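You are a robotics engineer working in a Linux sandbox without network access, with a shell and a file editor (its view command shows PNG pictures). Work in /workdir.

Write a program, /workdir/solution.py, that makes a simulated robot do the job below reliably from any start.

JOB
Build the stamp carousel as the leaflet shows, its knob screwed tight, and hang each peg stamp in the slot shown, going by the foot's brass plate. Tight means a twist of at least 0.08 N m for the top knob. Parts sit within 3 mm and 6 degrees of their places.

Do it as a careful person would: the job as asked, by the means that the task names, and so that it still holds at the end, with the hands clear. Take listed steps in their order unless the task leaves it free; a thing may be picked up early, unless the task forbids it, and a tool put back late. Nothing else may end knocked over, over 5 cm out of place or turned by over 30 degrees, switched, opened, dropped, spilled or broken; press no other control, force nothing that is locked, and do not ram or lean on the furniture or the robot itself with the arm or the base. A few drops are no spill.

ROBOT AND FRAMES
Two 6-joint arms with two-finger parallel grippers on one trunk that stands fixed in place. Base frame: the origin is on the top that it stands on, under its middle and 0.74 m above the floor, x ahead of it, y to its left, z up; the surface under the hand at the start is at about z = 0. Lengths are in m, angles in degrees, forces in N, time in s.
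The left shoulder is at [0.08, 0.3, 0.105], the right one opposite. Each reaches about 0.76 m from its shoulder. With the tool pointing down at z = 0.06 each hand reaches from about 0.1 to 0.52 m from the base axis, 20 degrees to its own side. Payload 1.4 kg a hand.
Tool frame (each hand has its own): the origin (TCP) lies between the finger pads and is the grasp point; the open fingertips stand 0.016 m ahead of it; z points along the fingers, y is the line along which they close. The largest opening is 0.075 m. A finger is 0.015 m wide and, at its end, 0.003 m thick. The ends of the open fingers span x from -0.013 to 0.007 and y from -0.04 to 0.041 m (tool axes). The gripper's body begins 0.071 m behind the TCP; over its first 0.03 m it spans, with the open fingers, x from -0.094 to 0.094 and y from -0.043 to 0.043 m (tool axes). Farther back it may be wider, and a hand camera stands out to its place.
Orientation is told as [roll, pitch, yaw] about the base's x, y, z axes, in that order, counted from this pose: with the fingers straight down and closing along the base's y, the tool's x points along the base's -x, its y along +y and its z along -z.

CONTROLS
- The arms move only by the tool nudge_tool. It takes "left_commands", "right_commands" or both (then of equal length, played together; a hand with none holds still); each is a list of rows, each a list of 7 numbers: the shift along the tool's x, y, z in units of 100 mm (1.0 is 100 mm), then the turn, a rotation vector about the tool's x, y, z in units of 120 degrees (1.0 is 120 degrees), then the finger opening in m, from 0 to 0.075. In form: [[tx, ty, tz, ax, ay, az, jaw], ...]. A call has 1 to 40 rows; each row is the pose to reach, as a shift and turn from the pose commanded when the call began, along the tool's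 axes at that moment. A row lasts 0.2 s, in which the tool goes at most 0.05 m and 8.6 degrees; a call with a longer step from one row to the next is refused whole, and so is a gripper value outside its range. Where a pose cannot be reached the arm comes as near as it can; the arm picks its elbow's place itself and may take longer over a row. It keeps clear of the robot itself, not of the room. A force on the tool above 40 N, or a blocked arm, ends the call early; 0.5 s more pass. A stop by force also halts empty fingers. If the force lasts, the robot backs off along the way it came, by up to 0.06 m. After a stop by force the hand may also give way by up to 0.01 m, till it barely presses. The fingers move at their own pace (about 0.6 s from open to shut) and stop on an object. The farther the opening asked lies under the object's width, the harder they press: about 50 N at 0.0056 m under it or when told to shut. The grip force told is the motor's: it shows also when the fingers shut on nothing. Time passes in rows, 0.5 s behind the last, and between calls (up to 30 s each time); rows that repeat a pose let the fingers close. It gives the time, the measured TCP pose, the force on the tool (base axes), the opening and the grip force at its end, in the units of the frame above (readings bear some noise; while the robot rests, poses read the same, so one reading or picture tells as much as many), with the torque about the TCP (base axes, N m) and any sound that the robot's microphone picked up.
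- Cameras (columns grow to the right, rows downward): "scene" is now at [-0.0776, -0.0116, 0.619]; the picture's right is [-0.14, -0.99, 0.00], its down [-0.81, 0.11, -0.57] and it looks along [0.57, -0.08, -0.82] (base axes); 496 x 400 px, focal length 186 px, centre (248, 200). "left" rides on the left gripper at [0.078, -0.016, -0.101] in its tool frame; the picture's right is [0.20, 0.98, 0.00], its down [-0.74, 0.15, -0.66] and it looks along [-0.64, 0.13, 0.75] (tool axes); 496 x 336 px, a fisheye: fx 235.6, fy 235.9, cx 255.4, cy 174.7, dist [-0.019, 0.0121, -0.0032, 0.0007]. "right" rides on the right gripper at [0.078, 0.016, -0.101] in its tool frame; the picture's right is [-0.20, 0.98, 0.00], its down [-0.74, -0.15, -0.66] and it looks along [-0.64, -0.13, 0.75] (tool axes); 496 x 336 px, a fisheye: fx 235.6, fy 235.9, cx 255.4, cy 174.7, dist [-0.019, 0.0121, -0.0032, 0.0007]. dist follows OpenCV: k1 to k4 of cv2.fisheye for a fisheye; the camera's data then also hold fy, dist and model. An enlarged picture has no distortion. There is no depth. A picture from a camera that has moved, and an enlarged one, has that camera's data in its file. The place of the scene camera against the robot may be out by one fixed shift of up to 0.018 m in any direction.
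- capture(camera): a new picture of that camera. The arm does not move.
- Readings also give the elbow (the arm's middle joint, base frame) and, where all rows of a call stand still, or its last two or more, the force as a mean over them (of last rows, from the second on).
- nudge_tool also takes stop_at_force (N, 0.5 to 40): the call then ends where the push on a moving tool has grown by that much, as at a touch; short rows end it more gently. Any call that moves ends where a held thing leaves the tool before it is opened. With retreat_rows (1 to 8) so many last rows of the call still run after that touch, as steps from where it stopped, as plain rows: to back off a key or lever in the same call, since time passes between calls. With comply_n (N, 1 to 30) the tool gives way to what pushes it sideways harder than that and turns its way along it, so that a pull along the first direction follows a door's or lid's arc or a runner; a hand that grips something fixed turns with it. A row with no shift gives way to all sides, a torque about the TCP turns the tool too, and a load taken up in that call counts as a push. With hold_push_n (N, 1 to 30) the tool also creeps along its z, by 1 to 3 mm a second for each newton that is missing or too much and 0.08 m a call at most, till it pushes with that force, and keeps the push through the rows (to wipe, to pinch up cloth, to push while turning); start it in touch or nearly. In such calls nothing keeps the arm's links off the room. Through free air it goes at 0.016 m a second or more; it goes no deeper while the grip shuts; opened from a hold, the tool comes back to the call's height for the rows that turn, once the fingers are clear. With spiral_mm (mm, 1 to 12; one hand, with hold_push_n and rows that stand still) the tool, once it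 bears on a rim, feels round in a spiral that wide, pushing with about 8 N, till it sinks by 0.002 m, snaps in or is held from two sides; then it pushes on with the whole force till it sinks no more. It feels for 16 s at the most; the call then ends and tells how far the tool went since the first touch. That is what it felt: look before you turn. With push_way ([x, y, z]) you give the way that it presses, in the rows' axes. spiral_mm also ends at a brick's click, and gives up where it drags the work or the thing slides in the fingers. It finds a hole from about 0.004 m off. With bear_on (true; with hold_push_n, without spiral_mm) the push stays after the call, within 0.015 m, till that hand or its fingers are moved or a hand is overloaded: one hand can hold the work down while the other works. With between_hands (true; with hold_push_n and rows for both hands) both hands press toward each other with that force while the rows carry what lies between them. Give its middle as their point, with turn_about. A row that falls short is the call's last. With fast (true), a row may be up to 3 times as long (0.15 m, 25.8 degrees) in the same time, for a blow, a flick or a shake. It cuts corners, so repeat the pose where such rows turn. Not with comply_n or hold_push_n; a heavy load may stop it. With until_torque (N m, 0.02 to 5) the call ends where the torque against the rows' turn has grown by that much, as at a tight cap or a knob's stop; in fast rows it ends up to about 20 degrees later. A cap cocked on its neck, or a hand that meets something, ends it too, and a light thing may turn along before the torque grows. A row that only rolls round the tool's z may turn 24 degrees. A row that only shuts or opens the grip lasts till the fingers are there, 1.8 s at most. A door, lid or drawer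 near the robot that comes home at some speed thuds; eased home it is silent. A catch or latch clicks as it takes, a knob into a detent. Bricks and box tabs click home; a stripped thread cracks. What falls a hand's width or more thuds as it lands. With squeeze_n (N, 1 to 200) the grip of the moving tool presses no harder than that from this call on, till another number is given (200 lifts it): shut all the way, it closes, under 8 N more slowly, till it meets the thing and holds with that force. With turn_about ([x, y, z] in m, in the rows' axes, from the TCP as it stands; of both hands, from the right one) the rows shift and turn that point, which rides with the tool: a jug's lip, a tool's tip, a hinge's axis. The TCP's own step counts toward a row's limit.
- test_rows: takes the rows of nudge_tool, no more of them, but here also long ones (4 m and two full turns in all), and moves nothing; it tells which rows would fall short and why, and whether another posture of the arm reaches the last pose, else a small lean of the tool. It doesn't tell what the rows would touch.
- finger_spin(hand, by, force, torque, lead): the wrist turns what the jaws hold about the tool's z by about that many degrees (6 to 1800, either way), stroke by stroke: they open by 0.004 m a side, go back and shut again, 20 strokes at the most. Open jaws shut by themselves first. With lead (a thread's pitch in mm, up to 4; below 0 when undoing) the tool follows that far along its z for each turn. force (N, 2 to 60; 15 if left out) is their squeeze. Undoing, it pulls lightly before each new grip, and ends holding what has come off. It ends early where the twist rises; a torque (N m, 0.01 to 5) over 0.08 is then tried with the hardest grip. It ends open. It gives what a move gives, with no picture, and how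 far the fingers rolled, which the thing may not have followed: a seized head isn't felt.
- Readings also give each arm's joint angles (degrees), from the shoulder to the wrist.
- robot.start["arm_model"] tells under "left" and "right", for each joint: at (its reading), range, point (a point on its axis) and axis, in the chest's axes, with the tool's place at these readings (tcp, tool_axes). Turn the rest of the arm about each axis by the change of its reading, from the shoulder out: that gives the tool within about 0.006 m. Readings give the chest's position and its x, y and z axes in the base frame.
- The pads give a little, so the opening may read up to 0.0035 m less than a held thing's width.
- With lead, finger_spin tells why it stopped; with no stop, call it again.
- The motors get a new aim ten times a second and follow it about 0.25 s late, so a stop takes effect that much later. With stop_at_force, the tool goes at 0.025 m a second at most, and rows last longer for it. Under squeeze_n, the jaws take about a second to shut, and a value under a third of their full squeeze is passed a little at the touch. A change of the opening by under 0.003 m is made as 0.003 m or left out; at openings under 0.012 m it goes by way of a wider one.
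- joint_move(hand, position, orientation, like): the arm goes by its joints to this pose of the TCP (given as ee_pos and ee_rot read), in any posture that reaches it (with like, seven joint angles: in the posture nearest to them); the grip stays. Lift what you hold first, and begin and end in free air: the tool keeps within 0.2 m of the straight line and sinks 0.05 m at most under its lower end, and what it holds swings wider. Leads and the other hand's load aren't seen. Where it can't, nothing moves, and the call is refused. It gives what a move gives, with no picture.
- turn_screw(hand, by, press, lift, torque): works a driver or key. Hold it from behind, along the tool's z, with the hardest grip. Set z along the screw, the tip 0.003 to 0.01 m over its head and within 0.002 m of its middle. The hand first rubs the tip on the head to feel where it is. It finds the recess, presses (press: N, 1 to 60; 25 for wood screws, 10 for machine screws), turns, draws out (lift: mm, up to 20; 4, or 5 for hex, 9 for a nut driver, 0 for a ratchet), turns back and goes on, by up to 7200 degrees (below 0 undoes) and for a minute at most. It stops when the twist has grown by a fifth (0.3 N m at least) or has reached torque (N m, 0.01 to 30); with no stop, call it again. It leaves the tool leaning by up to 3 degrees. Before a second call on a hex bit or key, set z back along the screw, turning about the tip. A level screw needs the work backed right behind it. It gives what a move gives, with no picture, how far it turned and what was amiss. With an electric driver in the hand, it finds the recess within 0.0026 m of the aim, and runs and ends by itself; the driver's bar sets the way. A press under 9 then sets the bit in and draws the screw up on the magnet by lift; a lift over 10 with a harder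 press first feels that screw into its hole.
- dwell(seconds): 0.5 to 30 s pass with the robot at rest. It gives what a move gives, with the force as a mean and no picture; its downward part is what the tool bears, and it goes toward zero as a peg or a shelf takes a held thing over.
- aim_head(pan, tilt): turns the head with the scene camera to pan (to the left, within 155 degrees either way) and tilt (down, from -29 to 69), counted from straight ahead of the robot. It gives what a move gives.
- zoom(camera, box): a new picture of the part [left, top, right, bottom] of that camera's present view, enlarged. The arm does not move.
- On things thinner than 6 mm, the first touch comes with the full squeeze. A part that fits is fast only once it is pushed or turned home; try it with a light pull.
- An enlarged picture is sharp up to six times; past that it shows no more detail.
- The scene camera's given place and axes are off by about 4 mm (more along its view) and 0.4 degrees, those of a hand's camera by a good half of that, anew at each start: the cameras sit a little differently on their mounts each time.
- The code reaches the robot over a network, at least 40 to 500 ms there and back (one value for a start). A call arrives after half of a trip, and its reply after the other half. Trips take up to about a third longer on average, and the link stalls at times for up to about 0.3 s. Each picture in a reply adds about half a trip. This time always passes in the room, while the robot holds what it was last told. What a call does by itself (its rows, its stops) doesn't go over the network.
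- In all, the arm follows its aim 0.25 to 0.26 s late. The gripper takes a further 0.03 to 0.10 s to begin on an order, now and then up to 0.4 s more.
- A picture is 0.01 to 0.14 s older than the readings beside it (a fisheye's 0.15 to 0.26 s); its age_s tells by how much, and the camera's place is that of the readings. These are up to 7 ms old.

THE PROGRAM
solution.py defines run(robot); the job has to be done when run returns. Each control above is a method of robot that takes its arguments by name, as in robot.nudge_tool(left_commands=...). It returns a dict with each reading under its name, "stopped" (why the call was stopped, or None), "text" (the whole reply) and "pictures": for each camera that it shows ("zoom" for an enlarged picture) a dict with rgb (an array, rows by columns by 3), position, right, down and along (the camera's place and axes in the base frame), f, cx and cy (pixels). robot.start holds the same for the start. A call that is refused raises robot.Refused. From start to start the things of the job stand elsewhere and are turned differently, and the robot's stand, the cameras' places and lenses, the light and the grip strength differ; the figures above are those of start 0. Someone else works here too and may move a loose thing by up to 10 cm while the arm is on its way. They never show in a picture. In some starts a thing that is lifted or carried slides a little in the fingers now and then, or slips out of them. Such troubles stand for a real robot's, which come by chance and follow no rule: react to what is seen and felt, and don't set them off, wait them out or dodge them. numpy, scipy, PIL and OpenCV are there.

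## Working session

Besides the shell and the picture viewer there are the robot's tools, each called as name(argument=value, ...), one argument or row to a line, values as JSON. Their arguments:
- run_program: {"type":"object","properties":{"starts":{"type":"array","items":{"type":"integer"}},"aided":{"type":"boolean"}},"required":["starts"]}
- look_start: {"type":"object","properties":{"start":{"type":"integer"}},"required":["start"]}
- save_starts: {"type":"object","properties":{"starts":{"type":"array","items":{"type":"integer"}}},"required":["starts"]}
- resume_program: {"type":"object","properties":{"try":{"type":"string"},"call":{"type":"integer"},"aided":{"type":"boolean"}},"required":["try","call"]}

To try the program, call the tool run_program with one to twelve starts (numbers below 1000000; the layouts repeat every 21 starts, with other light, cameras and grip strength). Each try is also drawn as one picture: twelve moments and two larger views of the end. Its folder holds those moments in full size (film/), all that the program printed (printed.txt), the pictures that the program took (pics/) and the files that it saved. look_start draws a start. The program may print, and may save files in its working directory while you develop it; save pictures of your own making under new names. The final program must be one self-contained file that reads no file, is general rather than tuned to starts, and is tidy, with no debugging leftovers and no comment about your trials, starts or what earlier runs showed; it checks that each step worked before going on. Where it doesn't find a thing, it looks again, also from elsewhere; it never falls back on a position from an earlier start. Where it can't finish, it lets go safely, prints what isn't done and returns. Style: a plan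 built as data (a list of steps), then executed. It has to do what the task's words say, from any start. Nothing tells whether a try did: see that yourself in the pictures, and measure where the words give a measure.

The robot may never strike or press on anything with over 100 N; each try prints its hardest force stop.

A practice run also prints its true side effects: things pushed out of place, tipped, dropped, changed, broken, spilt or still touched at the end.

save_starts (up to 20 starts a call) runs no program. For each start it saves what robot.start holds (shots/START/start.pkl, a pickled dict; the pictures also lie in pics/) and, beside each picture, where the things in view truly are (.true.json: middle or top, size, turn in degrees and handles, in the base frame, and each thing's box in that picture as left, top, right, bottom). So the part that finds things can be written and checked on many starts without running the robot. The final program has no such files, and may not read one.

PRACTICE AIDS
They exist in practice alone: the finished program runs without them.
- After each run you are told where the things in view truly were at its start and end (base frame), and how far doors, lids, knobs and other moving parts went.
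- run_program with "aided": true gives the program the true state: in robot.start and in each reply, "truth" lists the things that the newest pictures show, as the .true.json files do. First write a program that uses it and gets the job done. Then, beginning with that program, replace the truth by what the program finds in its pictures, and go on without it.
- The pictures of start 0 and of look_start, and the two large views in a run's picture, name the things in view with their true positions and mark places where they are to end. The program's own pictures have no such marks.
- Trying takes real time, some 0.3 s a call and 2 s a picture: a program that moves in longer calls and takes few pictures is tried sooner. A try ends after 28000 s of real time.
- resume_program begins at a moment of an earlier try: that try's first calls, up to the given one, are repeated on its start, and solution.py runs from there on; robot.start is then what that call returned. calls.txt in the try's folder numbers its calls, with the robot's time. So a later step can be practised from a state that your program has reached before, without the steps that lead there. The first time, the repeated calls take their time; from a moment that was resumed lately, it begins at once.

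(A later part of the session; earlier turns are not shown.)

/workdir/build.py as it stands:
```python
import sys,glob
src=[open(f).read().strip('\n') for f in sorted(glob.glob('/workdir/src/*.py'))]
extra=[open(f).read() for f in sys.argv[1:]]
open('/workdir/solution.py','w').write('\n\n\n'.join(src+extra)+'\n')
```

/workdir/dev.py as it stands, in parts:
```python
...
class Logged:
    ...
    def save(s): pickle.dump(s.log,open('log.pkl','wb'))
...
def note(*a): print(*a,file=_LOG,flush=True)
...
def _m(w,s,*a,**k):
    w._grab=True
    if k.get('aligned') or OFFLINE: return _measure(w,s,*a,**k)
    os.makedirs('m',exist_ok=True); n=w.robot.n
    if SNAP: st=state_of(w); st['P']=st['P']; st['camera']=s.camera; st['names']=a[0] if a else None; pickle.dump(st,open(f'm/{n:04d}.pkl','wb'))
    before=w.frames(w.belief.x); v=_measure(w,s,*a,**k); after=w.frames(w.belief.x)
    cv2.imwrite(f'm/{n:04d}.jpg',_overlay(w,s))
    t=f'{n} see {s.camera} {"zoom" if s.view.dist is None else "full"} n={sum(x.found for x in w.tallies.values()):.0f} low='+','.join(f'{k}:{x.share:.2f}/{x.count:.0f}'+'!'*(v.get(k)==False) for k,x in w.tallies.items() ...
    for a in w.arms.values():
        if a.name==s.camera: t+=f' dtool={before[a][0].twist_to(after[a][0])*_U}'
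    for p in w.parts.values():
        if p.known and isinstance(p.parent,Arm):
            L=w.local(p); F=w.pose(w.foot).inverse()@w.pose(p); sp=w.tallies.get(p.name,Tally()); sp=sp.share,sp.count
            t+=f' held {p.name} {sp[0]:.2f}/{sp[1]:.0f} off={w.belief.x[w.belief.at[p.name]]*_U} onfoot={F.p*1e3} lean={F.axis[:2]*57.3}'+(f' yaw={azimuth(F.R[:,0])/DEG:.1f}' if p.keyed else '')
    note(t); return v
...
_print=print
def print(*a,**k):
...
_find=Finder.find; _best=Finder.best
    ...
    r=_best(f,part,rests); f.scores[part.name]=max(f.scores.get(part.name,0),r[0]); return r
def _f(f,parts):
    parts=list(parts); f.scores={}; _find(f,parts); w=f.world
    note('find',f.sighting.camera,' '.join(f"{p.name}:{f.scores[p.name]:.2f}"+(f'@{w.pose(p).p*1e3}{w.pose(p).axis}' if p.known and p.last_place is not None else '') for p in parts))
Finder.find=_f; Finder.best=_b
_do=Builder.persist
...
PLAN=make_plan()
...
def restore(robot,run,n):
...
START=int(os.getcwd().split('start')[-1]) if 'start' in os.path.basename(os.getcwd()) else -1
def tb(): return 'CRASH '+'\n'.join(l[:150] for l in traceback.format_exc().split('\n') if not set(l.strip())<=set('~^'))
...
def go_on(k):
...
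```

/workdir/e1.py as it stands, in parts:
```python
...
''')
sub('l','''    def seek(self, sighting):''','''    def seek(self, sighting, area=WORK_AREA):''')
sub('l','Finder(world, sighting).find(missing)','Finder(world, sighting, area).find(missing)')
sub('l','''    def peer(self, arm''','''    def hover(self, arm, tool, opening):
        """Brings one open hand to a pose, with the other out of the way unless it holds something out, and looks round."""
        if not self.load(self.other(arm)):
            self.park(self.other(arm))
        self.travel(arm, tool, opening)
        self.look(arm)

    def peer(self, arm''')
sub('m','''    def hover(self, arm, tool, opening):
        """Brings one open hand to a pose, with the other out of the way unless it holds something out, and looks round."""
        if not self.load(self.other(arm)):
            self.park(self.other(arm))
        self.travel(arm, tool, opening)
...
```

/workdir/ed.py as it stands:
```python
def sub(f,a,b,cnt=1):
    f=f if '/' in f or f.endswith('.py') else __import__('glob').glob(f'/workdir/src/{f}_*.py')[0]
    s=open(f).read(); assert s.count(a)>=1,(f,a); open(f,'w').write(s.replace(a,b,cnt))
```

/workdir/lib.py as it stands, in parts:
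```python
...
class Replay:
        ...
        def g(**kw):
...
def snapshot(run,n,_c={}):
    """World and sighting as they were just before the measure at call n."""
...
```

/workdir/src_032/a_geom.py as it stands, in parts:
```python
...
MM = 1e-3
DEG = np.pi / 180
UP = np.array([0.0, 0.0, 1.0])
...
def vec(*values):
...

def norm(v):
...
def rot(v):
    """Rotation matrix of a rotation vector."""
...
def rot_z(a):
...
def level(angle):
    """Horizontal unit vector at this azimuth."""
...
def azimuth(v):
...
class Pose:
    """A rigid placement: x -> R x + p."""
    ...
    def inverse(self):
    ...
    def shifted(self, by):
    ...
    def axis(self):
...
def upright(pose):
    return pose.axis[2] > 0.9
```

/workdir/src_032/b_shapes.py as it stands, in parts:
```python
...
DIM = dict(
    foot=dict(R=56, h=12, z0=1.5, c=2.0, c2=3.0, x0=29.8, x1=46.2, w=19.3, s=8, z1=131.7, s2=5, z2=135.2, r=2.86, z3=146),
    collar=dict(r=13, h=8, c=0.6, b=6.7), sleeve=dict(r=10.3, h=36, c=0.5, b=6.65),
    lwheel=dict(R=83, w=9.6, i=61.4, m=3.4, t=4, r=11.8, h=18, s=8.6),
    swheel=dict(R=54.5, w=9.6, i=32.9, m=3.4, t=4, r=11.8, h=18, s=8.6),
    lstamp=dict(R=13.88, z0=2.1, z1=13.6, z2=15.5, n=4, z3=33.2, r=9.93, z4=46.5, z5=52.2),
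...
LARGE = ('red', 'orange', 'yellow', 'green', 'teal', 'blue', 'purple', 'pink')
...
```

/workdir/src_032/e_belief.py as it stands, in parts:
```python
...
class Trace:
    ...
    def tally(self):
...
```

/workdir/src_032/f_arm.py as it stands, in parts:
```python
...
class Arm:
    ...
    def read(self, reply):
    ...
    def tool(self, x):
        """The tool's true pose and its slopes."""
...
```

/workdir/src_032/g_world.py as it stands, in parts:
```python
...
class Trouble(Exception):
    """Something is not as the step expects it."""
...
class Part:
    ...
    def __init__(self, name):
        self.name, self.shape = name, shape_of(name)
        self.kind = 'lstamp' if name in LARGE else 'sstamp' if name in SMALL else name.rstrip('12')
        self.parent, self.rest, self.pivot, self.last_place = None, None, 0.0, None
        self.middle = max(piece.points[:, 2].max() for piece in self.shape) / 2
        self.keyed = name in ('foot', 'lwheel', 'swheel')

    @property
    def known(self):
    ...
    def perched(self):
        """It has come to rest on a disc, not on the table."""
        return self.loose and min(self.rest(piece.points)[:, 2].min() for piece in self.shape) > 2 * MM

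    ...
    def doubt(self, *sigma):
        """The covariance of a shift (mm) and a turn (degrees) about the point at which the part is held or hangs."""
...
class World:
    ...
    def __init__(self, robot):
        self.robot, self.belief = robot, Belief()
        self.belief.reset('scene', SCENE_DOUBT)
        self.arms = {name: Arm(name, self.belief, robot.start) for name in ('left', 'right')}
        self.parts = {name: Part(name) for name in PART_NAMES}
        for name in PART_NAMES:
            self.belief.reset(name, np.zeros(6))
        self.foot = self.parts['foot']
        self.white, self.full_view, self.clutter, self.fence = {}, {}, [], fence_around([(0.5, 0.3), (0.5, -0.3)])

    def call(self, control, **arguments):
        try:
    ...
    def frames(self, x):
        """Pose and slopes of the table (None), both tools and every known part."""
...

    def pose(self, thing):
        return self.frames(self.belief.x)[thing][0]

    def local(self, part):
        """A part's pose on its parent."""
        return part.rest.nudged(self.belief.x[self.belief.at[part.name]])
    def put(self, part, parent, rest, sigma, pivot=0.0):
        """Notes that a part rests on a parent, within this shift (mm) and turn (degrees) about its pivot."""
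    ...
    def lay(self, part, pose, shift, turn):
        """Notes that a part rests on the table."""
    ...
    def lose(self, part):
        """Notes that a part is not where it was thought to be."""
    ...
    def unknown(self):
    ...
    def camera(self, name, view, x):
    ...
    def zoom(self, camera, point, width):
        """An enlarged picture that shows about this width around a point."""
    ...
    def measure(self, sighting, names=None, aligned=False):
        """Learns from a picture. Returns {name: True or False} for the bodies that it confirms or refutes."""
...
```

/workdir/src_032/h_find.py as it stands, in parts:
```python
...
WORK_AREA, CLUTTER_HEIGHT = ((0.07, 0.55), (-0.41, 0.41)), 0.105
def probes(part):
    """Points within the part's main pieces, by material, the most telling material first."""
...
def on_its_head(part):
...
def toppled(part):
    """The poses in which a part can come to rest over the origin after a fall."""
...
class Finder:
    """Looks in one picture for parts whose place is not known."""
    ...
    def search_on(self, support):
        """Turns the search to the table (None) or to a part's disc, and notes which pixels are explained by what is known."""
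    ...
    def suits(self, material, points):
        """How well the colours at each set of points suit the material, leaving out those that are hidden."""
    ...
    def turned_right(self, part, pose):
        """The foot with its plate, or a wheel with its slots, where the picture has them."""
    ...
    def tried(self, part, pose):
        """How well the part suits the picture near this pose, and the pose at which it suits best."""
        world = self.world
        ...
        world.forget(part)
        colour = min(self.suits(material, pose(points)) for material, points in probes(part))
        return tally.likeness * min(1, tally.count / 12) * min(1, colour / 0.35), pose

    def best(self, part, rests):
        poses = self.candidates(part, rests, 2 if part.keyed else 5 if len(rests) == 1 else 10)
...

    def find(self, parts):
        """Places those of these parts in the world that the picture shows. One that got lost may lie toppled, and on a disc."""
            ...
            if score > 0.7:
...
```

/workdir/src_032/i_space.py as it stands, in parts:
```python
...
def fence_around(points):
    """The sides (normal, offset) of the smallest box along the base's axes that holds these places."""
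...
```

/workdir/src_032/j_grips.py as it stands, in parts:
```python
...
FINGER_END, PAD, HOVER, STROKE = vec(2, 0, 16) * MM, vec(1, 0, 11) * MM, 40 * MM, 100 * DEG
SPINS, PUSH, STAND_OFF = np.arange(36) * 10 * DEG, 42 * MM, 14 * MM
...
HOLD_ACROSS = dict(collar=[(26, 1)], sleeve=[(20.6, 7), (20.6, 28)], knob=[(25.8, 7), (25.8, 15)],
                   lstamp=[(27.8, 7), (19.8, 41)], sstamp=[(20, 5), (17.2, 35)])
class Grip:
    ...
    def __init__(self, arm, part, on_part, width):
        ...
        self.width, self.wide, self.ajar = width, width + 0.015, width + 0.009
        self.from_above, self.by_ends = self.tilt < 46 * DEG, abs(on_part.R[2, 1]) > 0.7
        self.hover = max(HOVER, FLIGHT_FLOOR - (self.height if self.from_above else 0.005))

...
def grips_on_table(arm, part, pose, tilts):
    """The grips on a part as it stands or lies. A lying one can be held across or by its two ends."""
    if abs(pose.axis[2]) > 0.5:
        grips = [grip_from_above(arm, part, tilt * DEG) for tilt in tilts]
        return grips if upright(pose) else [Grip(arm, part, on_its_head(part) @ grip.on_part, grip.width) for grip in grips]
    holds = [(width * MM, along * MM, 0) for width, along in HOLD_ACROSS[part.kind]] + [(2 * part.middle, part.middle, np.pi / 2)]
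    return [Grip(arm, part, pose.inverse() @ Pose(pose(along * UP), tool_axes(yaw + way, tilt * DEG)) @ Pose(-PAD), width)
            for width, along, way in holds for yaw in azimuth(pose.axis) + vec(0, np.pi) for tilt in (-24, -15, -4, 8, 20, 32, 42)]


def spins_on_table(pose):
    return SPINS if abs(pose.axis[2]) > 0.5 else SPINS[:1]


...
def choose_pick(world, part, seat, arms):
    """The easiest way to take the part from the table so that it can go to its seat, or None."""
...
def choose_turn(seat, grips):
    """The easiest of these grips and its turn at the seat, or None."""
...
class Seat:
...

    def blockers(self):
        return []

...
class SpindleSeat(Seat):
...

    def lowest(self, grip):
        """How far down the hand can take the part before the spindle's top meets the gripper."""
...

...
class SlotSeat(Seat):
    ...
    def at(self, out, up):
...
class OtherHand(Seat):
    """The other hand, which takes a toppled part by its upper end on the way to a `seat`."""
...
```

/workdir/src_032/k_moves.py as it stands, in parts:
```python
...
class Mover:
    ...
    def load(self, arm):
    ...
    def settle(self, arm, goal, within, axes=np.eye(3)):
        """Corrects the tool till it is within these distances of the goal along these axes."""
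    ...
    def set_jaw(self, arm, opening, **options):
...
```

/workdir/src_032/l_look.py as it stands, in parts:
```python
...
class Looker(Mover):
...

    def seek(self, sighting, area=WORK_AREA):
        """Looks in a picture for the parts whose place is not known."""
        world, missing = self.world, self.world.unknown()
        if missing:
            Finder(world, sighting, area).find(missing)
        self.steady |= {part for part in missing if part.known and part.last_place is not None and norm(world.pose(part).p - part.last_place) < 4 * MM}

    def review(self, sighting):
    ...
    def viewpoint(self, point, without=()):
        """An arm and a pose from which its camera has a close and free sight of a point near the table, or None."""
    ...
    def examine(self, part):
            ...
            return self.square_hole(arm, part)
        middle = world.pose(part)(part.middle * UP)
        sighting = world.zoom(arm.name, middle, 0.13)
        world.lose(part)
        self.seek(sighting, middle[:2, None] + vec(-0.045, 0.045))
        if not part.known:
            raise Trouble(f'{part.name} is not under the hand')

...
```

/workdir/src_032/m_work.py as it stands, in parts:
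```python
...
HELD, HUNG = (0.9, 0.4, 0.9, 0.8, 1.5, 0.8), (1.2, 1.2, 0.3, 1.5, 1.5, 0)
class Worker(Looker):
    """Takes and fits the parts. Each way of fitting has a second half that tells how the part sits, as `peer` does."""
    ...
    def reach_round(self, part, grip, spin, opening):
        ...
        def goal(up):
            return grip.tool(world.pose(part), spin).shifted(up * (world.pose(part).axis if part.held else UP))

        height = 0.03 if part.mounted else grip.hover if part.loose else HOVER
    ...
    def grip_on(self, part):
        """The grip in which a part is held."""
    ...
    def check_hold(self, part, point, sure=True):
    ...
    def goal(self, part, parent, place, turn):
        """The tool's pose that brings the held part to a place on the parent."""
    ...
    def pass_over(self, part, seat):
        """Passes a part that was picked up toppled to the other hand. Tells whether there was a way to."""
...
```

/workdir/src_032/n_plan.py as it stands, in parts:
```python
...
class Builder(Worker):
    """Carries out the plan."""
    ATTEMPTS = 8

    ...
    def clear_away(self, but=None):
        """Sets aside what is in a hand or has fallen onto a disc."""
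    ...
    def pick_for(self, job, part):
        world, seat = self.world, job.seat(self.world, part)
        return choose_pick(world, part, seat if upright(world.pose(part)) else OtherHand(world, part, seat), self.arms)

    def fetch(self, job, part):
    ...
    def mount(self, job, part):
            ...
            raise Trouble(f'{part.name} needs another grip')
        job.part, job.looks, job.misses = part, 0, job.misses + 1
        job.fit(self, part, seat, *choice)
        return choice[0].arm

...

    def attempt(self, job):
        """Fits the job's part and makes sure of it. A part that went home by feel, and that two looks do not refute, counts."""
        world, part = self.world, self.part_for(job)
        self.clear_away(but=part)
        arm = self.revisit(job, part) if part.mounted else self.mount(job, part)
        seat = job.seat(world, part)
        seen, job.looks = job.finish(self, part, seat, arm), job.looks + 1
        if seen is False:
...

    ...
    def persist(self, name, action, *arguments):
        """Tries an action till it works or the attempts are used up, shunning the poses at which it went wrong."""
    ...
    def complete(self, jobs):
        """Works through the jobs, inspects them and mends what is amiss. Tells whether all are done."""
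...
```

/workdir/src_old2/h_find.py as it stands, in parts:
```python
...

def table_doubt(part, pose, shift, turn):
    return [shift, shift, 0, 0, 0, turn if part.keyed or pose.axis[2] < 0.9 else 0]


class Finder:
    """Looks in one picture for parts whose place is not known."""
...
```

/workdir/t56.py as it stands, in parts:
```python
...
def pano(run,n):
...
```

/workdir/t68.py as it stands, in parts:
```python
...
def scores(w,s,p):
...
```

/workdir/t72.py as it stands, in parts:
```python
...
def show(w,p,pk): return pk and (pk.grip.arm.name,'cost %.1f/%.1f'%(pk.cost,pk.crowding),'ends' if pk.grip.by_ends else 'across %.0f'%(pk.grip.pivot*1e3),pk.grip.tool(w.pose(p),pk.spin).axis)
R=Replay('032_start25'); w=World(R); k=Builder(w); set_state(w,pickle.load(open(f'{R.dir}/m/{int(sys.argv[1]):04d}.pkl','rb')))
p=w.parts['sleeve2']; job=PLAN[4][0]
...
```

```bash
cd /workdir && cat > e4.py <<'E'
from ed import sub
sub('a','pose.axis[2] > 0.9','pose.axis[2] > 0.5')
sub('g','''def table_doubt(part, pose, shift, turn):
    return [shift, shift, 0, 0, 0, turn if part.keyed or abs(pose.axis[2]) < 0.5 else 0]
''','''def table_doubt(part, pose, shift, turn):
    """How a loose part may be off: along the table, and in height and lean too if it is caught at the spindle's top."""
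    caught = pose.p[2] > DIM['foot']['z1'] * MM
    return [shift, shift, 1.5 * caught, 6 * caught, 6 * caught, turn if part.keyed or abs(pose.axis[2]) < 0.5 else 0]
''')
sub('g','''        self.keyed = name in ('foot', 'lwheel', 'swheel')
''','''        self.keyed, self.reversible = name in ('foot', 'lwheel', 'swheel'), self.kind in ('collar', 'sleeve')
''')
sub('g','"""It has come to rest on a disc, not on the table."""','"""It has come to rest on a disc or on the carousel, not on the table."""')
sub('g','''        self.white, self.full_view, self.clutter, self.fence = {}, {}, [], fence_around([(0.5, 0.3), (0.5, -0.3)])
''','''        self.white, self.full_view, self.clutter, self.fence = {}, {}, [], fence_around([(0.5, 0.3), (0.5, -0.3)])
        self.bound_for = {}
''')
sub('h','''        colour = min(self.suits(material, pose(points)) for material, points in probes(part))
        return tally.likeness * min(1, tally.count / 12) * min(1, colour / 0.35), pose
''','''        colour = min(self.suits(material, pose(points)) for material, points in probes(part))
        plenty = max(12, 7 * MM * self.sighting.view.f[0] / norm(pose.p - self.camera.p))
        return tally.likeness * min(1, tally.count / plenty) * min(1, colour / 0.35), pose
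''')
s=open('src/h_find.py').read()
s=s[:s.index('    def find(self, parts):')]+'''    def guesses(self, part):
        """Scores and poses for a part. One that got lost may lie toppled, and on a disc, or have landed at the seat it was bound for."""
        world, fallen = self.world, part.last_place is not None and not part.keyed
        for support in [None] + [disc for disc in world.parts.values() if fallen and disc.keyed and disc.known and not disc.held]:
            self.search_on(support)
            for rests, bias in (([Pose()], 0.02), (toppled(part), 0))[:1 + fallen]:
                score, pose = self.best(part, rests)
                yield score + bias - 0.05 * bool(support), pose
        seat = world.bound_for.get(part)
        if seat and seat.parent.known:
            self.taken[:] = 0
            for pose in (world.pose(seat.parent) @ place for place in seat.landings(part)):
                yield self.tried(part, self.turned_right(part, pose) if part.keyed else pose)

    def find(self, parts, least):
        """Places those parts in the world whose score is high enough. Returns the doubtful places of those that got lost."""
        leads = {}
        for part in sorted(parts, key=lambda part: part.name not in LARGE):
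            score, pose = max(self.guesses(part), key=lambda guess: guess[0])
            if score > least:
                self.world.lay(part, pose, 100, 20)
                self.world.measure(self.sighting, [part.name], aligned=True)
            elif score > 0.45 and part.last_place is not None:
                leads[part] = pose(part.middle * UP)
        return leads
'''
open('src/h_find.py','w').write(s)
sub('l','''    def seek(self, sighting, area=WORK_AREA):
        """Looks in a picture for the parts whose place is not known."""
        world, missing = self.world, self.world.unknown()
        if missing:
            Finder(world, sighting, area).find(missing)
        self.steady |= {part for part in missing if part.known and part.last_place is not None and norm(world.pose(part).p - part.last_place) < 4 * MM}
''','''    def seek(self, sighting):
        """Looks in a picture for the parts whose place is not known, and closer where a hand's wide view leaves a doubt."""
        world, missing = self.world, self.world.unknown()
        leads = Finder(world, sighting, WORK_AREA).find(missing, 0.7) if missing else {}
        for part, point in leads.items() if sighting.camera != 'scene' else ():
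            self.seek_near(sighting.camera, part, point, 0.68)
        refound = [part for part in missing if part.known and part.last_place is not None]
        self.steady |= {part for part in refound if norm(world.pose(part).p - part.last_place) < 4 * MM}

    def seek_near(self, camera, part, point, least):
        """Looks for one part in an enlarged picture of one place."""
        sighting = self.world.zoom(camera, point, 0.13)
        Finder(self.world, sighting, point[:2, None] + vec(-0.045, 0.045)).find([part], least)
''')
sub('l','''        middle = world.pose(part)(part.middle * UP)
        sighting = world.zoom(arm.name, middle, 0.13)
        world.lose(part)
        self.seek(sighting, middle[:2, None] + vec(-0.045, 0.045))
        if not part.known:
''','''        middle = world.pose(part)(part.middle * UP)
        world.lose(part)
        self.seek_near(arm.name, part, middle, 0.62)
        if not part.known:
''')
sub('j','''    def lowest(self, grip):''','''    def landings(self, part):
        """Where a part that falls onto the spindle can come to rest: on its seat, or caught at the top."""
        cocked = [Pose(141 * MM * UP, rot(37 * DEG * level(angle))) @ Pose(-part.middle * UP) for angle in SPINS[::3]]
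        return [self.home] + dict(collar=cocked, sleeve=[], knob=[Pose(143 * MM * UP)]).get(part.kind, [Pose(133 * MM * UP)])

    def lowest(self, grip):''')
sub('j','''    def blockers(self):
        """The loose parts that stand in the stamp's way''','''    def landings(self, part):
        """Where a stamp that falls in the slot can stay hanging."""
        return [self.at(out, 0) for out in vec(0, 6, 12) * MM]

    def blockers(self):
        """The loose parts that stand in the stamp's way''')
sub('m','''            return grip.tool(world.pose(part), spin).shifted(up * (world.pose(part).axis if part.held else UP))
''','''            pose = world.pose(part)
            return grip.tool(pose, spin).shifted(up * (pose.axis if part.held or upright(pose) else UP))
''')
sub('n','''        world, seat = self.world, job.seat(self.world, part)
        return choose_pick(world, part, seat if upright(world.pose(part)) else OtherHand(world, part, seat), self.arms)
''','''        """The easiest way to take a part for its seat. Either end of a toppled collar or sleeve may become the upper one."""
        world, seat, pose = self.world, job.seat(self.world, part), self.world.pose(part)
        if upright(pose):
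            return choose_pick(world, part, seat, self.arms)
        picks = {}
        for way_up in [pose, pose @ on_its_head(part)][:1 + part.reversible]:
            world.lay(part, way_up, 2, 3)
            picks[way_up] = choose_pick(world, part, OtherHand(world, part, seat), self.arms)
        way_up = min(picks, key=lambda way_up: picks[way_up].cost if picks[way_up] else np.inf)
        world.lay(part, way_up, 2, 3)
        return picks[way_up]
''')
sub('n','''        job.part, job.looks, job.misses = part, 0, job.misses + 1
''','''        job.part, job.looks, job.misses = part, 0, job.misses + 1
        self.world.bound_for = {part: seat}
''')
sub('n','''        self.clear_away(but=part)
        arm = self.revisit''','''        self.clear_away(but=part)
        if part.perched and part is job.part:
            self.note_landing(part, job.seat(world, part))
        arm = self.revisit''')
sub('n','''    def attempt(self, job):''','''    def note_landing(self, part, seat):
        """Counts a fallen part as mounted if it has landed on its seat, or in its slot."""
        place = self.world.pose(seat.parent).inverse() @ self.world.pose(part)
        if upright(place) and abs(place.p[2] - seat.home.p[2]) < 3 * MM and norm(place.p - seat.home.p) < 0.02:
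            self.world.put(part, seat.parent, Pose(place.p, seat.home.R), HUNG, part.middle)

    def attempt(self, job):''')
sub('n','ATTEMPTS = 8','ATTEMPTS = 12')
sub('dev.py','''def _f(f,parts):
    parts=list(parts); f.scores={}; _find(f,parts); w=f.world
    note('find',f.sighting.camera,' '.join(f"{p.name}:{f.scores[p.name]:.2f}"+(f'@{w.pose(p).p*1e3}{w.pose(p).axis}' if p.known and p.last_place is not None else '') for p in parts))
Finder.find=_f; Finder.best=_b''','''_tried=Finder.tried
def _b(f,part,pose):
    r=_tried(f,part,pose); f.__dict__.setdefault('scores',{}); f.scores[part.name]=max(f.scores.get(part.name,0),r[0]); return r
def _f(f,parts,least):
    parts=list(parts); f.scores={}; r=_find(f,parts,least); w=f.world
    note('find',f.sighting.camera,'zoom'*(f.sighting.view.dist is None),' '.join(f"{p.name}:{f.scores.get(p.name,0):.2f}"+(f'@{w.pose(p).p*1e3}{w.pose(p).axis}' if p.known and p.last_place is not None else '') for p in parts)); return r
Finder.find=_f; Finder.tried=_b''')
E
python3 e4.py && grep -n "steady" src/*.py | cut -c1-170; grep -n "class Pose" -A12 src/a_geom.py
```

```text
src/l_look.py:8:    """Keeps track of where the parts are. `steady` holds those that were missed, but then found where they had been."""
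src/l_look.py:12:        self.steady = set()
src/l_look.py:21:        self.steady |= {part for part in refound if norm(world.pose(part).p - part.last_place) < 4 * MM}
src/l_look.py:34:        gone = [part for part in world.parts.values() if part.loose and seen.get(part.name) is False and part not in self.steady]
src/l_look.py:39:        return [part for part in gone if part not in self.steady]
src/n_plan.py:138:        if part.name == 'lwheel' or part.last_place is not None and not part.keyed and part not in self.steady:
src/n_plan.py:216:        self.steady = set()
84:class Pose:
85-    """A rigid placement: x -> R x + p."""
86-
87-    def __init__(self, p=(0, 0, 0), R=None):
88-        self.p = np.array(p, float)
89-        self.R = np.eye(3) if R is None else R
90-
91-    def __matmul__(self, other):
92-        return Pose(self.R @ other.p + self.p, self.R @ other.R)
93-
94-    def __call__(self, points):
95-        return np.asarray(points) @ self.R.T + self.p
96-
```

```bash
cd /workdir && cat > e4.py <<'E'
from ed import sub
sub('l','''        self.steady |= {part for part in refound if norm(world.pose(part).p - part.last_place) < 4 * MM}
''','''        self.steady = self.steady - set(missing) | {part for part in refound if norm(world.pose(part).p - part.last_place) < 4 * MM}
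''')
sub('l','''            raise Trouble(f'{part.name} is not under the hand')

    def square_hole''','''            raise Trouble(f'{part.name} is not under the hand')
        self.steady.add(part)

    def square_hole''')
sub('l','`steady` holds those that were missed, but then found where they had been.','`steady` holds those that were looked for anew and found where they had been.')
sub('n','''        if upright(place) and abs(place.p[2] - seat.home.p[2]) < 3 * MM and norm(place.p - seat.home.p) < 0.02:
            self.world.put(part, seat.parent, Pose(place.p, seat.home.R), HUNG, part.middle)
''','''        nearest = min(seat.landings(part), key=lambda landing: norm(landing.p - place.p))
        if upright(place) and norm(nearest.p - place.p) < 4 * MM and nearest.p[2] < seat.home.p[2] + 1 * MM:
            self.world.put(part, seat.parent, nearest, (1.5, 1.5, 1, 1.5, 1.5, 3 * part.keyed), part.middle)
''')
E
python3 e4.py; cat exp15.py; cat > exp16.py <<'E'
def run(robot):
    robot=Logged(robot)
    try:
        if START==25:
            k=restore(robot,'032_start25',654); w=k.world; job=PLAN[7][0]; job.part=w.parts['collar2']
            w.bound_for={job.part:job.seat(w,job.part)}
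        else:
            k=restore(robot,'030_start24',434)
        k.persist('survey',k.survey); go_on(k)
    except Exception: note(tb()); _print('CRASH')
    finally: robot.save()
E
cat > t75.py <<'E'
from t56 import *
run='032_start25'
for n in (654,658,662,656):
    w,s,_=snapshot(run,n)
    if s.camera=='scene': s=w.sighting('scene',pano(run,n))
    w.measure(s); p=w.parts['collar2']; w.bound_for={p:PLAN[7][0].seat(w,p)}; t=time.time()
    f=Finder(w,s,WORK_AREA); g=sorted(f.guesses(p),key=lambda g:-g[0])
    print(n,round(time.time()-t,1),[(round(a,2),(b(p.middle*UP)*1e3).round(),b.axis.round(2)) for a,b in g[:3] if b])
    if n==654:
        f.find([p],0.7); k=Builder(w); job=PLAN[7][0]; print(w.pose(p).p*1e3,w.pose(p).axis,p.perched,w.pose(w.foot).p*1e3)
        pk=k.pick_for(job,p); print(pk and (pk.grip.arm.name,pk.cost,pk.grip.tool(w.pose(p),pk.spin).R,pk.way_out)); v=k.viewpoint(w.pose(p)(p.middle*UP),[p]); print(v and (v[0].name,v[1].p,v[1].axis))
E
python3 t75.py
```

```text
def run(robot):
    robot=Logged(robot)
    try:
        k=restore(robot,f'030_start{START}',{29:58,25:305,24:434}[START])
        k.persist('survey',k.survey)
        if START==29: k.persist('making room',k.make_room,PLAN)
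        elif START==24: k.complete(PLAN[7])
        else: go_on(k)
    except Exception: note(tb())
    finally: robot.save()
654 9.2 [(np.float64(0.85), array([298.,  27., 141.]), array([0.68, 0.06, 0.73])), (np.float64(0.84), array([298.,  26., 141.]), array([0.67, 0.06, 0.74])), (np.float64(0.82), array([298.,  26., 141.]), array([0.68, 0.06, 0.73]))]
[295.45  26.18 137.32] [0.68 0.05 0.73] True [296.06  26.24   0.  ]
None
('right', array([0.3 , 0.03, 0.22]), array([ 0.19,  0.32, -0.93]))
658 11.1 [(np.float64(0.92), array([298.,  24., 142.]), array([ 0.45, -0.03,  0.89])), (np.float64(0.88), array([298.,  25., 141.]), array([0.67, 0.1 , 0.74])), (np.float64(0.87), array([299.,  25., 141.]), array([0.57, 0.2 , 0.79]))]
662 11.8 [(np.float64(0.98), array([302.,  27., 141.]), array([0.59, 0.05, 0.81])), (np.float64(0.98), array([300.,  27., 140.]), array([0.7 , 0.09, 0.71])), (np.float64(0.94), array([301.,  27., 141.]), array([0.58, 0.13, 0.81]))]
656 8.2 [(np.float64(0.24), array([390., 409.,   4.]), array([0., 0., 1.])), (np.float64(0.22), array([381., 409.,  13.]), array([0.98, 0.21, 0.  ])), (np.float64(0.05), array([328.,  55.,  73.]), array([ 0.9 , -0.43,  0.  ]))]
```

```bash
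cd /workdir && cat > e4.py <<'E'
from ed import sub
sub('m','''            pose = world.pose(part)
            return grip.tool(pose, spin).shifted(up * (pose.axis if part.held or upright(pose) else UP))
''','''            return grip.tool(world.pose(part), spin).shifted(up * (world.pose(part).axis if part.held else UP))
''')
sub('j','''    """The grips on a part as it stands or lies. A lying one can be held across or by its two ends."""
    if abs(pose.axis[2]) > 0.5:
''','''    """The grips on a part as it stands, leans or lies. The last two are held across, or a lying one by its two ends."""
    if abs(pose.axis[2]) > 0.95:
''')
sub('j','''    holds = [(width * MM, along * MM, 0) for width, along in HOLD_ACROSS[part.kind]] + [(2 * part.middle, part.middle, np.pi / 2)]
''','''    holds = [(width * MM, along * MM, 0) for width, along in HOLD_ACROSS.get(part.kind, ())]
    holds += [(2 * part.middle, part.middle, np.pi / 2)] * int(abs(pose.axis[2]) < 0.3)
''')
sub('j','return SPINS if abs(pose.axis[2]) > 0.5 else SPINS[:1]','return SPINS if abs(pose.axis[2]) > 0.95 else SPINS[:1]')
sub('j',"self.from_above, self.by_ends = self.tilt < 46 * DEG, abs(on_part.R[2, 1]) > 0.7","self.from_above, self.by_ends = self.tilt < (80 if part.kind == 'collar' else 46) * DEG, abs(on_part.R[2, 1]) > 0.7")
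E
python3 e4.py; cat > t75.py <<'E'
from t56 import *
run='032_start25'
w,s,_=snapshot(run,654); s=w.sighting('scene',pano(run,654))
w.measure(s); p=w.parts['collar2']; job=PLAN[7][0]; seat=job.seat(w,p); k=Builder(w)
for place in seat.landings(p)[1:]:
    w.lay(p,w.pose(w.foot)@place,1,1); pk=k.pick_for(job,p); print(round(azimuth(w.pose(p).axis)/DEG),pk and (pk.grip.arm.name,round(pk.cost,1),round(pk.grip.tilt/DEG),pk.grip.tool(w.pose(p),pk.spin).axis,pk.way_out))
E
python3 t75.py
```

```text
94 ('right', np.float64(34.7), 69, array([-0.04,  0.53, -0.85]), array([ 0.  , -0.03,  0.  ]))
124 ('left', np.float64(35.6), 17, array([ 0.19, -0.28, -0.94]), array([-0.  , -0.03,  0.  ]))
154 ('left', np.float64(36.4), 17, array([ 0.31, -0.15, -0.94]), array([0.03, 0.01, 0.  ]))
-176 ('right', np.float64(35.7), 5, array([ 0.53,  0.04, -0.85]), array([0.03, 0.  , 0.  ]))
-146 ('right', np.float64(30.7), 17, array([ 0.28,  0.19, -0.94]), array([ 0.03, -0.  ,  0.  ]))
-116 ('right', np.float64(30.4), 17, array([ 0.15,  0.31, -0.94]), array([-0.01,  0.03,  0.  ]))
-86 ('left', np.float64(34.4), 69, array([ 0.04, -0.53, -0.85]), array([-0.  ,  0.03,  0.  ]))
-56 ('left', np.float64(31.0), 69, array([ 0.3 , -0.44, -0.85]), array([0.  , 0.03, 0.  ]))
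-26 ('left', np.float64(31.7), 69, array([ 0.48, -0.23, -0.85]), array([-0.03, -0.01,  0.  ]))
4 ('right', np.float64(33.7), 69, array([ 0.53,  0.04, -0.85]), array([-0.03, -0.  ,  0.  ]))
34 ('right', np.float64(30.2), 57, array([ 0.28,  0.19, -0.94]), array([-0.03,  0.  ,  0.  ]))
64 ('right', np.float64(29.3), 57, array([ 0.15,  0.31, -0.94]), array([ 0.01, -0.03,  0.  ]))
```

```bash
cd /workdir && cat > e4.py <<'E'
from ed import sub
sub('g','''def table_doubt(part, pose, shift, turn):
    """How a loose part may be off: along the table, and in height and lean too if it is caught at the spindle's top."""
    caught = pose.p[2] > DIM['foot']['z1'] * MM
    return [shift, shift, 1.5 * caught, 6 * caught, 6 * caught, turn if part.keyed or abs(pose.axis[2]) < 0.5 else 0]
''','''def caught(pose):
    """Whether a loose part at this pose is caught at the spindle's top."""
    return bool(pose.p[2] > DIM['foot']['z1'] * MM)


def table_doubt(part, pose, shift, turn):
    return [shift, shift, *(vec(1.5, 6, 6) * caught(pose)), turn if part.keyed or abs(pose.axis[2]) < 0.5 else 0]
''')
sub('j','''    shifts = [0 * UP] + [length * rot_z(angle * DEG) @ away for length in (0.008, 0.016, 0.028) for angle in (0, 40, -40)]
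''','''    shifts = [0 * UP] + [length * rot_z(angle * DEG) @ away for length in (0.008, 0.016, 0.028) for angle in (0, 40, -40) if not caught(pose)]
''')
E
python3 e4.py; python3 t75.py; python3 build.py dev.py exp16.py; grep -n "CHECKPOINT" runs/030_start24/dev.txt | tail -5
```

```text
94 ('right', np.float64(30.3), 69, array([-0.04,  0.53, -0.85]), array([0., 0., 0.]))
124 ('left', np.float64(32.6), 17, array([ 0.19, -0.28, -0.94]), array([0., 0., 0.]))
154 ('left', np.float64(34.4), 17, array([ 0.31, -0.15, -0.94]), array([0., 0., 0.]))
-176 ('right', np.float64(27.6), 13, array([ 0.41,  0.03, -0.91]), array([0., 0., 0.]))
-146 ('right', np.float64(28.6), 5, array([ 0.44,  0.3 , -0.85]), array([0., 0., 0.]))
-116 ('right', np.float64(28.0), 17, array([ 0.15,  0.31, -0.94]), array([0., 0., 0.]))
-86 ('left', np.float64(30.4), 69, array([ 0.04, -0.53, -0.85]), array([0., 0., 0.]))
-56 ('left', np.float64(26.9), 57, array([ 0.19, -0.28, -0.94]), array([0., 0., 0.]))
-26 ('left', np.float64(27.7), 69, array([ 0.48, -0.23, -0.85]), array([0., 0., 0.]))
4 ('right', np.float64(30.2), 69, array([ 0.53,  0.04, -0.85]), array([0., 0., 0.]))
34 ('right', np.float64(25.0), 57, array([ 0.28,  0.19, -0.94]), array([0., 0., 0.]))
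64 ('right', np.float64(24.9), 57, array([ 0.15,  0.31, -0.94]), array([0., 0., 0.]))
442:CHECKPOINT 409 the small grey stamp
466:CHECKPOINT 431 the small black stamp
470:CHECKPOINT 434 the inspection
592:CHECKPOINT 540 the upper collar
628:CHECKPOINT 569 clearing the hands
```

```bash
cd /workdir && cat > e4.py <<'E'
from ed import sub
sub('j',"self.from_above, self.by_ends = self.tilt < (80 if part.kind == 'collar' else 46) * DEG, abs(on_part.R[2, 1]) > 0.7","self.from_above, self.by_ends = self.tilt < 46 * DEG, abs(on_part.R[2, 1]) > 0.7")
sub('n','''        ready = not seat.blockers() and (self.grip_on(part).from_above or self.pass_over(part, seat))
        choice = ready and choose_turn(seat, [self.grip_on(part)])
        if not choice:
''','''        choice = not seat.blockers() and self.grip_for(part, seat)
        if not choice:
''')
sub('n','''    def mount(self, job, part):''','''    def grip_for(self, part, seat):
        """The grip and turn in which a held part goes to its seat, or None. One that is held across first changes hands, as a rule."""
        grip = self.grip_on(part)
        choice = choose_turn(seat, [grip]) if grip.from_above or part.kind == 'collar' and grip.tilt < 80 * DEG else None
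        if not choice and not grip.from_above and self.pass_over(part, seat):
            choice = choose_turn(seat, [self.grip_on(part)])
        return choice

    def mount(self, job, part):''')
E
python3 e4.py; python3 build.py dev.py exp16.py
```

```text
(no output)
```

resume_program(
  try="032_start25",
  call=654,
)

```text
start 25: the program ran to its end; ended at 1401 s after 53 calls; force stops 1, the hardest at 46 N; side effects: tidy rack b was pushed out of place; rack collar1 is still touched; picture: runs/033_start25/film.png
truly, at the start (base frame, m): carousel foot middle [0.325, 0.025, 0.073], turned -86.0 degrees; brass collar middle [0.478, 0.172, 0.004], turned 171.0 degrees; spindle sleeve middle [0.371, 0.136, 0.018], turned -178.0 degrees; large slotted wheel middle [0.42, -0.197, 0.009], turned -90.0 degrees; spindle sleeve middle [0.499, -0.027, 0.018], turned -145.0 degrees; small slotted wheel middle [0.162, -0.057, 0.009], turned -119.0 degrees; brass collar middle [0.444, 0.233, 0.004], turned 150.0 degrees; large red peg stamp middle [0.212, 0.076, 0.027], turned 154.0 degrees; large orange peg stamp middle [0.208, 0.14, 0.027], turned 165.0 degrees; large yellow peg stamp middle [0.207, 0.255, 0.027], turned -155.0 degrees; large green peg stamp middle [0.462, 0.049, 0.027], turned 146.0 degrees; large teal peg stamp middle [0.264, 0.149, 0.027], turned -176.0 degrees; large blue peg stamp middle [0.356, 0.192, 0.027], turned 179.0 degrees; large purple peg stamp middle [0.284, 0.214, 0.027], turned 147.0 degrees; large pink peg stamp middle [0.335, 0.29, 0.027], turned 161.0 degrees; small white peg stamp middle [0.249, -0.161, 0.024], turned -156.0 degrees
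truly, at the end (base frame, m): carousel foot middle [0.29, 0.02, 0.073], turned -85.0 degrees; large slotted wheel middle [0.29, 0.02, 0.065], turned -87.0 degrees; small slotted wheel middle [0.162, -0.057, 0.009], turned -119.0 degrees; brass collar middle [0.252, 0.159, 0.118], turned 147.0 degrees; large red peg stamp middle [0.23, -0.01, 0.053], turned 100.0 degrees; large orange peg stamp middle [0.265, -0.051, 0.054], turned 145.0 degrees; large yellow peg stamp middle [0.318, -0.039, 0.053], turned 143.0 degrees; large green peg stamp middle [0.353, -0.003, 0.053], turned 158.0 degrees; large teal peg stamp middle [0.352, 0.049, 0.053], turned 157.0 degrees; large blue peg stamp middle [0.312, 0.082, 0.053], turned 58.0 degrees; large purple peg stamp middle [0.26, 0.081, 0.053], turned 107.0 degrees; large pink peg stamp middle [0.219, 0.044, 0.054], turned 154.0 degrees; small white peg stamp middle [0.265, -0.145, 0.009], turned 153.0 degrees; small black peg stamp middle [0.182, -0.196, 0.024], turned 167.0 degrees; small grey peg stamp middle [0.323, -0.233, 0.009], turned -130.0 degrees; small brown peg stamp middle [0.242, -0.248, 0.024], turned -145.0 degrees
the upper collar: the arm fell short of a pose
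the upper collar: the arm fell short of a pose
the upper collar: the arm fell short of a pose
the upper collar: collar2 is not under the hand
the upper collar: the arm fell short of a pose
the upper collar: the hand has met something
the upper collar: foot not found in its place
CRASH
```

```bash
cd /workdir && head -5 runs/032_start25/calls.txt | cut -c1-200; wc -l runs/032_start25/calls.txt; sed -n '305,312p;650,660p' runs/032_start25/calls.txt | cut -c1-140; cat runs/033_start25/dev.txt | cut -c1-200 | head -30; tail -20 runs/033_start25/dev.txt | cut -c1-200
```

```text
1 1.2 s aim_head
2 4.4 s nudge_tool
3 7.7 s nudge_tool
4 7.9 s capture
5 8.2 s zoom
996 runs/032_start25/calls.txt
305 514.1 s zoom
306 514.4 s zoom
307 514.8 s zoom
308 515.1 s zoom
309 515.4 s zoom
310 515.7 s zoom
311 516.0 s zoom
312 526.2 s nudge_tool
650 1287.0 s zoom
651 1287.3 s zoom
652 1287.6 s zoom
653 1288.0 s zoom
654 1288.3 s zoom
655 1298.4 s nudge_tool
656 1298.6 s capture
657 1307.5 s nudge_tool
658 1307.7 s capture
659 1319.4 s nudge_tool
660 1319.6 s capture
660 see scene zoom n=154 low=foot:0.64/15,swheel:0.09/53!,orange:0.13/15!,pink:0.29/19,brown:0.00/14!,black:0.00/14!,grey:0.00/13!,white:0.00/12!
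find scene zoom collar2:1.00@[450.1 239.8   0. ][0. 0. 1.]
END survey calls 6 real 13 cpu 11
CHECKPOINT 661 survey
662 move right 7 t=1308.6 at=[ 177.3 -271.1  217.2] miss=[ 37.3 -98.2  35.  -13.2  -8.9   5.5] w=25.8 F=[-1.2, -1.4, -2.0] T=[0.04, -0.03, -0.01]  
PRINT the upper collar: the arm fell short of a pose
663 move left 13 t=1312.0 at=[150.5 454.2 157.7] miss=[ 58.6 -82.3  85.5  30.6   9.8 -19.6] w=10.5 F=[0.6, 0.6, 0.6] T=[0.03, -0.03, -0.03]  
664 move right 6 t=1313.9 at=[ 221.5 -358.2  249.9] miss=[-1.8 -2.2  0.   0.1 -0.3 -0.1] w=25.8 F=[0.2, -0.9, 0.3] T=[-0.01, 0.0, 0.0]  
665 move left 21 t=1315.7 at=[194.5 469.4 166.8] miss=[ 248.5 -211.4  -88.3   32.5   18.2   34.8] w=74.8 F=[0.0, -1.0, -0.4] T=[0.01, -0.03, 0.03]  
PRINT the upper collar: the arm fell short of a pose
666 move left 20 t=1317.7 at=[301.6 460.5 181.7] miss=[ 116.7 -232.1 -104.5   22.7   -6.9   -2.5] w=74.8 F=[-0.3, -1.2, -0.2] T=[0.0, 0.0, -0.02]  
PRINT the upper collar: the arm fell short of a pose
667 move left 15 t=1321.6 at=[523.8 287.1 206.9] miss=[ -73.2  -44.7 -126.9   -0.3   -0.4   -0.1] w=74.8 F=[1.1, -0.2, 0.0] T=[-0.04, -0.03, -0.05]  
668 see left full n=0 low= dtool=[0. 0. 0. 0. 0. 0.]
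find left zoom collar2:0.00
PRINT the upper collar: collar2 is not under the hand
670 move left 14 t=1326.0 at=[212.6 246.8 191.7] miss=[  4.5 101.2  56.4  -0.1  -0.2  -0. ] w=74.8 F=[-0.1, -0.5, 0.0] T=[-0.05, 0.0, 0.01]  
676 see scene zoom n=165 low=foot:0.53/13,swheel:0.11/55!,orange:0.14/15!,pink:0.22/18,brown:0.00/14!,black:0.00/14!,grey:0.05/13!,white:0.00/11!
find scene zoom collar2:1.00@[450.1 239.8   0. ][0. 0. 1.]
677 move left 6 t=1342.9 at=[177.4 368.9 191.8] miss=[41.7 -5.8 58.2 -0.3  0.  -1.2] w=74.8 F=[0.3, -0.4, -0.7] T=[0.01, -0.02, 0.07]  
===== collar2 left tilt 22 spin 10 cost 6.7/2.9 at [450.1 239.8   0. ] out [0. 0. 0.]
678 move left 16 t=1347.2 at=[483.9 311.8 165.3] miss=[-37.5 -69.7 -87.5   0.1   0.1   0.3] w=42.8 F=[1.7, 0.3, 0.6] T=[-0.01, 0.0, 0.01]  
679 see left full n=0 low= dtool=[0. 0. 0. 0. 0. 0.]
680 move left 17 t=1351.6 at=[499.1 182.   87.9] miss=[-53.7  55.9 -53.7   0.2  -0.    0.5] w=42.8 F=[-0.1, -0.7, -0.3] T=[-0.02, 0.01, -0.03]  
681 see left zoom n=104 low= dtool=[ 0.   0.5  0.6  0.1  0.  -0.1]
682 move left 24 t=1354.6 at=[535.7 181.  138.8] miss=[ -90.5   56.7 -121.1   -0.1    0.2    0.2] w=42.8 F=[-0.8, 0.3, -0.5] T=[-0.01, -0.04, 0.03]  
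PRINT the upper collar: the arm fell short of a pose
683 move left 18 t=1359.0 at=[449.  165.4  50.5] miss=[-3.7 72.1 26.5  0.1 -0.2  0.6] w=42.8 F=[1.4, -1.4, 0.3] T=[0.0, 0.01, -0.02]  
===== collar2 left tilt 38 spin 70 cost 10.0/5.1 at [450.1 239.7   0. ] out [0. 0. 0.]
684 move left 18 t=1363.6 at=[450.2 163.   52.5] miss=[-3.9 68.2 22.1  0.2 -0.3  0.2] w=42.8 F=[-0.2, 0.1, 0.6] T=[0.0, -0.01, 0.04]  
    k.persist('survey',k.survey); go_on(k)
  File "solution.py", line 2783, in go_on
    if not k.complete(step): break
  File "solution.py", line 2620, in complete
    self.persist(job.name, self.attempt, job)
  File "solution.py", line 2727, in _d
    t=time.time(); c=time.process_time(); n=k.world.robot.n; _do(k,name,action,*args); w=k.world
  File "solution.py", line 2601, in persist
    self.recover()
  File "solution.py", line 2589, in recover
    self.survey()
  File "solution.py", line 1980, in survey
    self.review(sighting)
  File "solution.py", line 1913, in review
    seen = world.measure(sighting)
  File "solution.py", line 2694, in _m
    L=w.local(p); F=w.pose(w.foot).inverse()@w.pose(p); sp=w.tallies.get(p.name,Tally()); sp=sp.share,sp.count
  File "solution.py", line 985, in pose
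    return self.frames(self.belief.x)[thing][0]
KeyError: <<run_path>.Part object at 0x7f36295a2f90>
```

View /workdir/runs/033_start25/film.png

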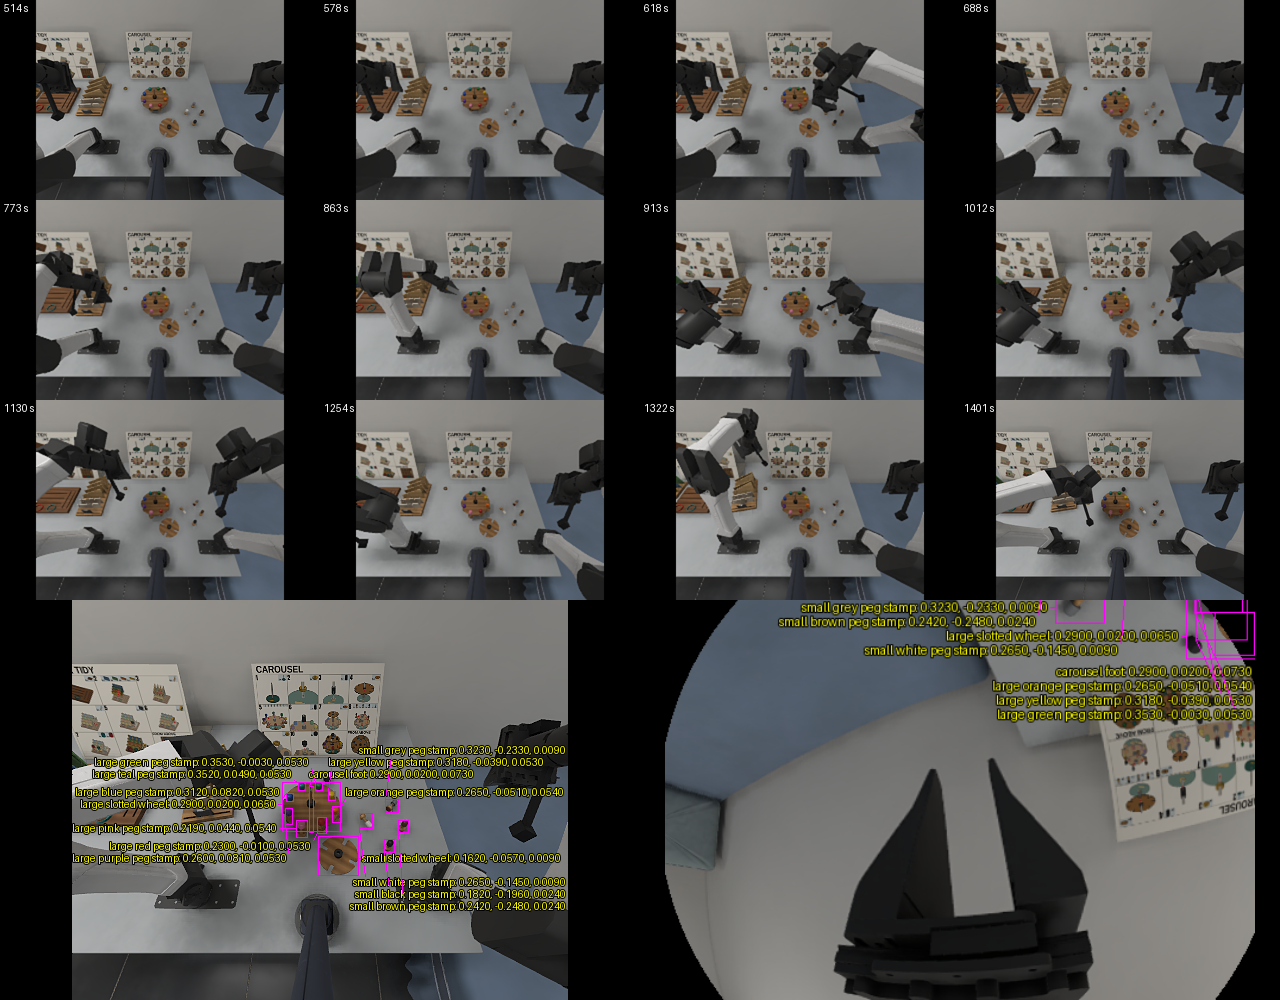

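```bash
cd /workdir && cat > e4.py <<'E'
from ed import sub
sub('g','''    def pose(self, thing):
        return self.frames(self.belief.x)[thing][0]
''','''    def pose(self, thing):
        if thing and not thing.known:
            raise Trouble(f'{thing.name} is not found')
        return self.frames(self.belief.x)[thing][0]
''')
sub('dev.py',"if p.known and isinstance(p.parent,Arm):","if p.known and isinstance(p.parent,Arm) and w.foot.known:")
E
python3 e4.py; grep -n "\.pose(" src/*.py | grep -v "pose(part\|pose(world.foot\|pose(self.world.foot" | cut -c1-160; cat > exp16.py <<'E'
_lower=Worker.lower_on_spindle; DROPS=[vec(-3,0.5,0)*MM,vec(0,0,0)]
def _drop(k,part,turn,*a):
    if not DROPS or part.kind!='collar': return _lower(k,part,turn,*a)
    w,arm=k.world,part.parent; k.check_hold(part,w.pose(w.foot)(0.15*UP),sure=False)
    k.settle(arm,k.goal(part,w.foot,Pose(0.149*UP+DROPS.pop(0)),turn),vec(.6,.6,1)*MM)
    k.set_jaw(arm,0.04)
    raise Trouble('no slip seen')
Worker.lower_on_spindle=_drop
def run(robot):
    robot=Logged(robot)
    try:
        k=restore(robot,'030_start24',434)
        _p=k.play
        def play(arm,aims,**kw):
            part=k.load(arm); r=_p(arm,aims,**kw)
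            if part and arm.jaw==0.04:
                k.world.lose(part); arm.way_back=[arm.pose.shifted(HOVER*UP)]; raise Trouble('let go on purpose')
            return r
        k.play=play
        k.persist('survey',k.survey); k.complete(PLAN[7]); k.persist('clearing the hands',k.wind_up)
    except Exception: note(tb()); _print('CRASH')
    finally: robot.save()
E
python3 build.py dev.py exp16.py
```

```text
src/c_view.py:151:        centre, axis = self.pose(self.piece.centre), self.pose.axis
src/h_find.py:50:            (middle, radius, half), place = cylinders_of(support)[0], world.pose(support).p
src/h_find.py:54:        for outline in sorted(outlines(view, self.camera, bodies), key=lambda o: self.camera(o.pose(o.piece.centre))[2]):
src/h_find.py:137:            for pose in (world.pose(seat.parent) @ place for place in seat.landings(part)):
src/j_grips.py:184:        self.wheel, self.skin, self.space = world.pose(self.parent), skin_points(part), Space(world, [part])
src/j_grips.py:278:    hub, skin = world.pose(wheel), np.vstack([placed(skin_points(other), world.pose(other)) for other in built])
src/l_look.py:141:        sighting = world.zoom(arm.name, world.pose(wheel)(top * UP), 0.05)
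src/l_look.py:145:        light = sample(sighting.image, sighting.view.project((camera.inverse() @ world.pose(wheel))(ring))).mean((0, 2))
src/m_work.py:93:        return self.world.pose(parent) @ place @ Pose(R=rot_z(turn)) @ self.world.local(part).inverse()
```

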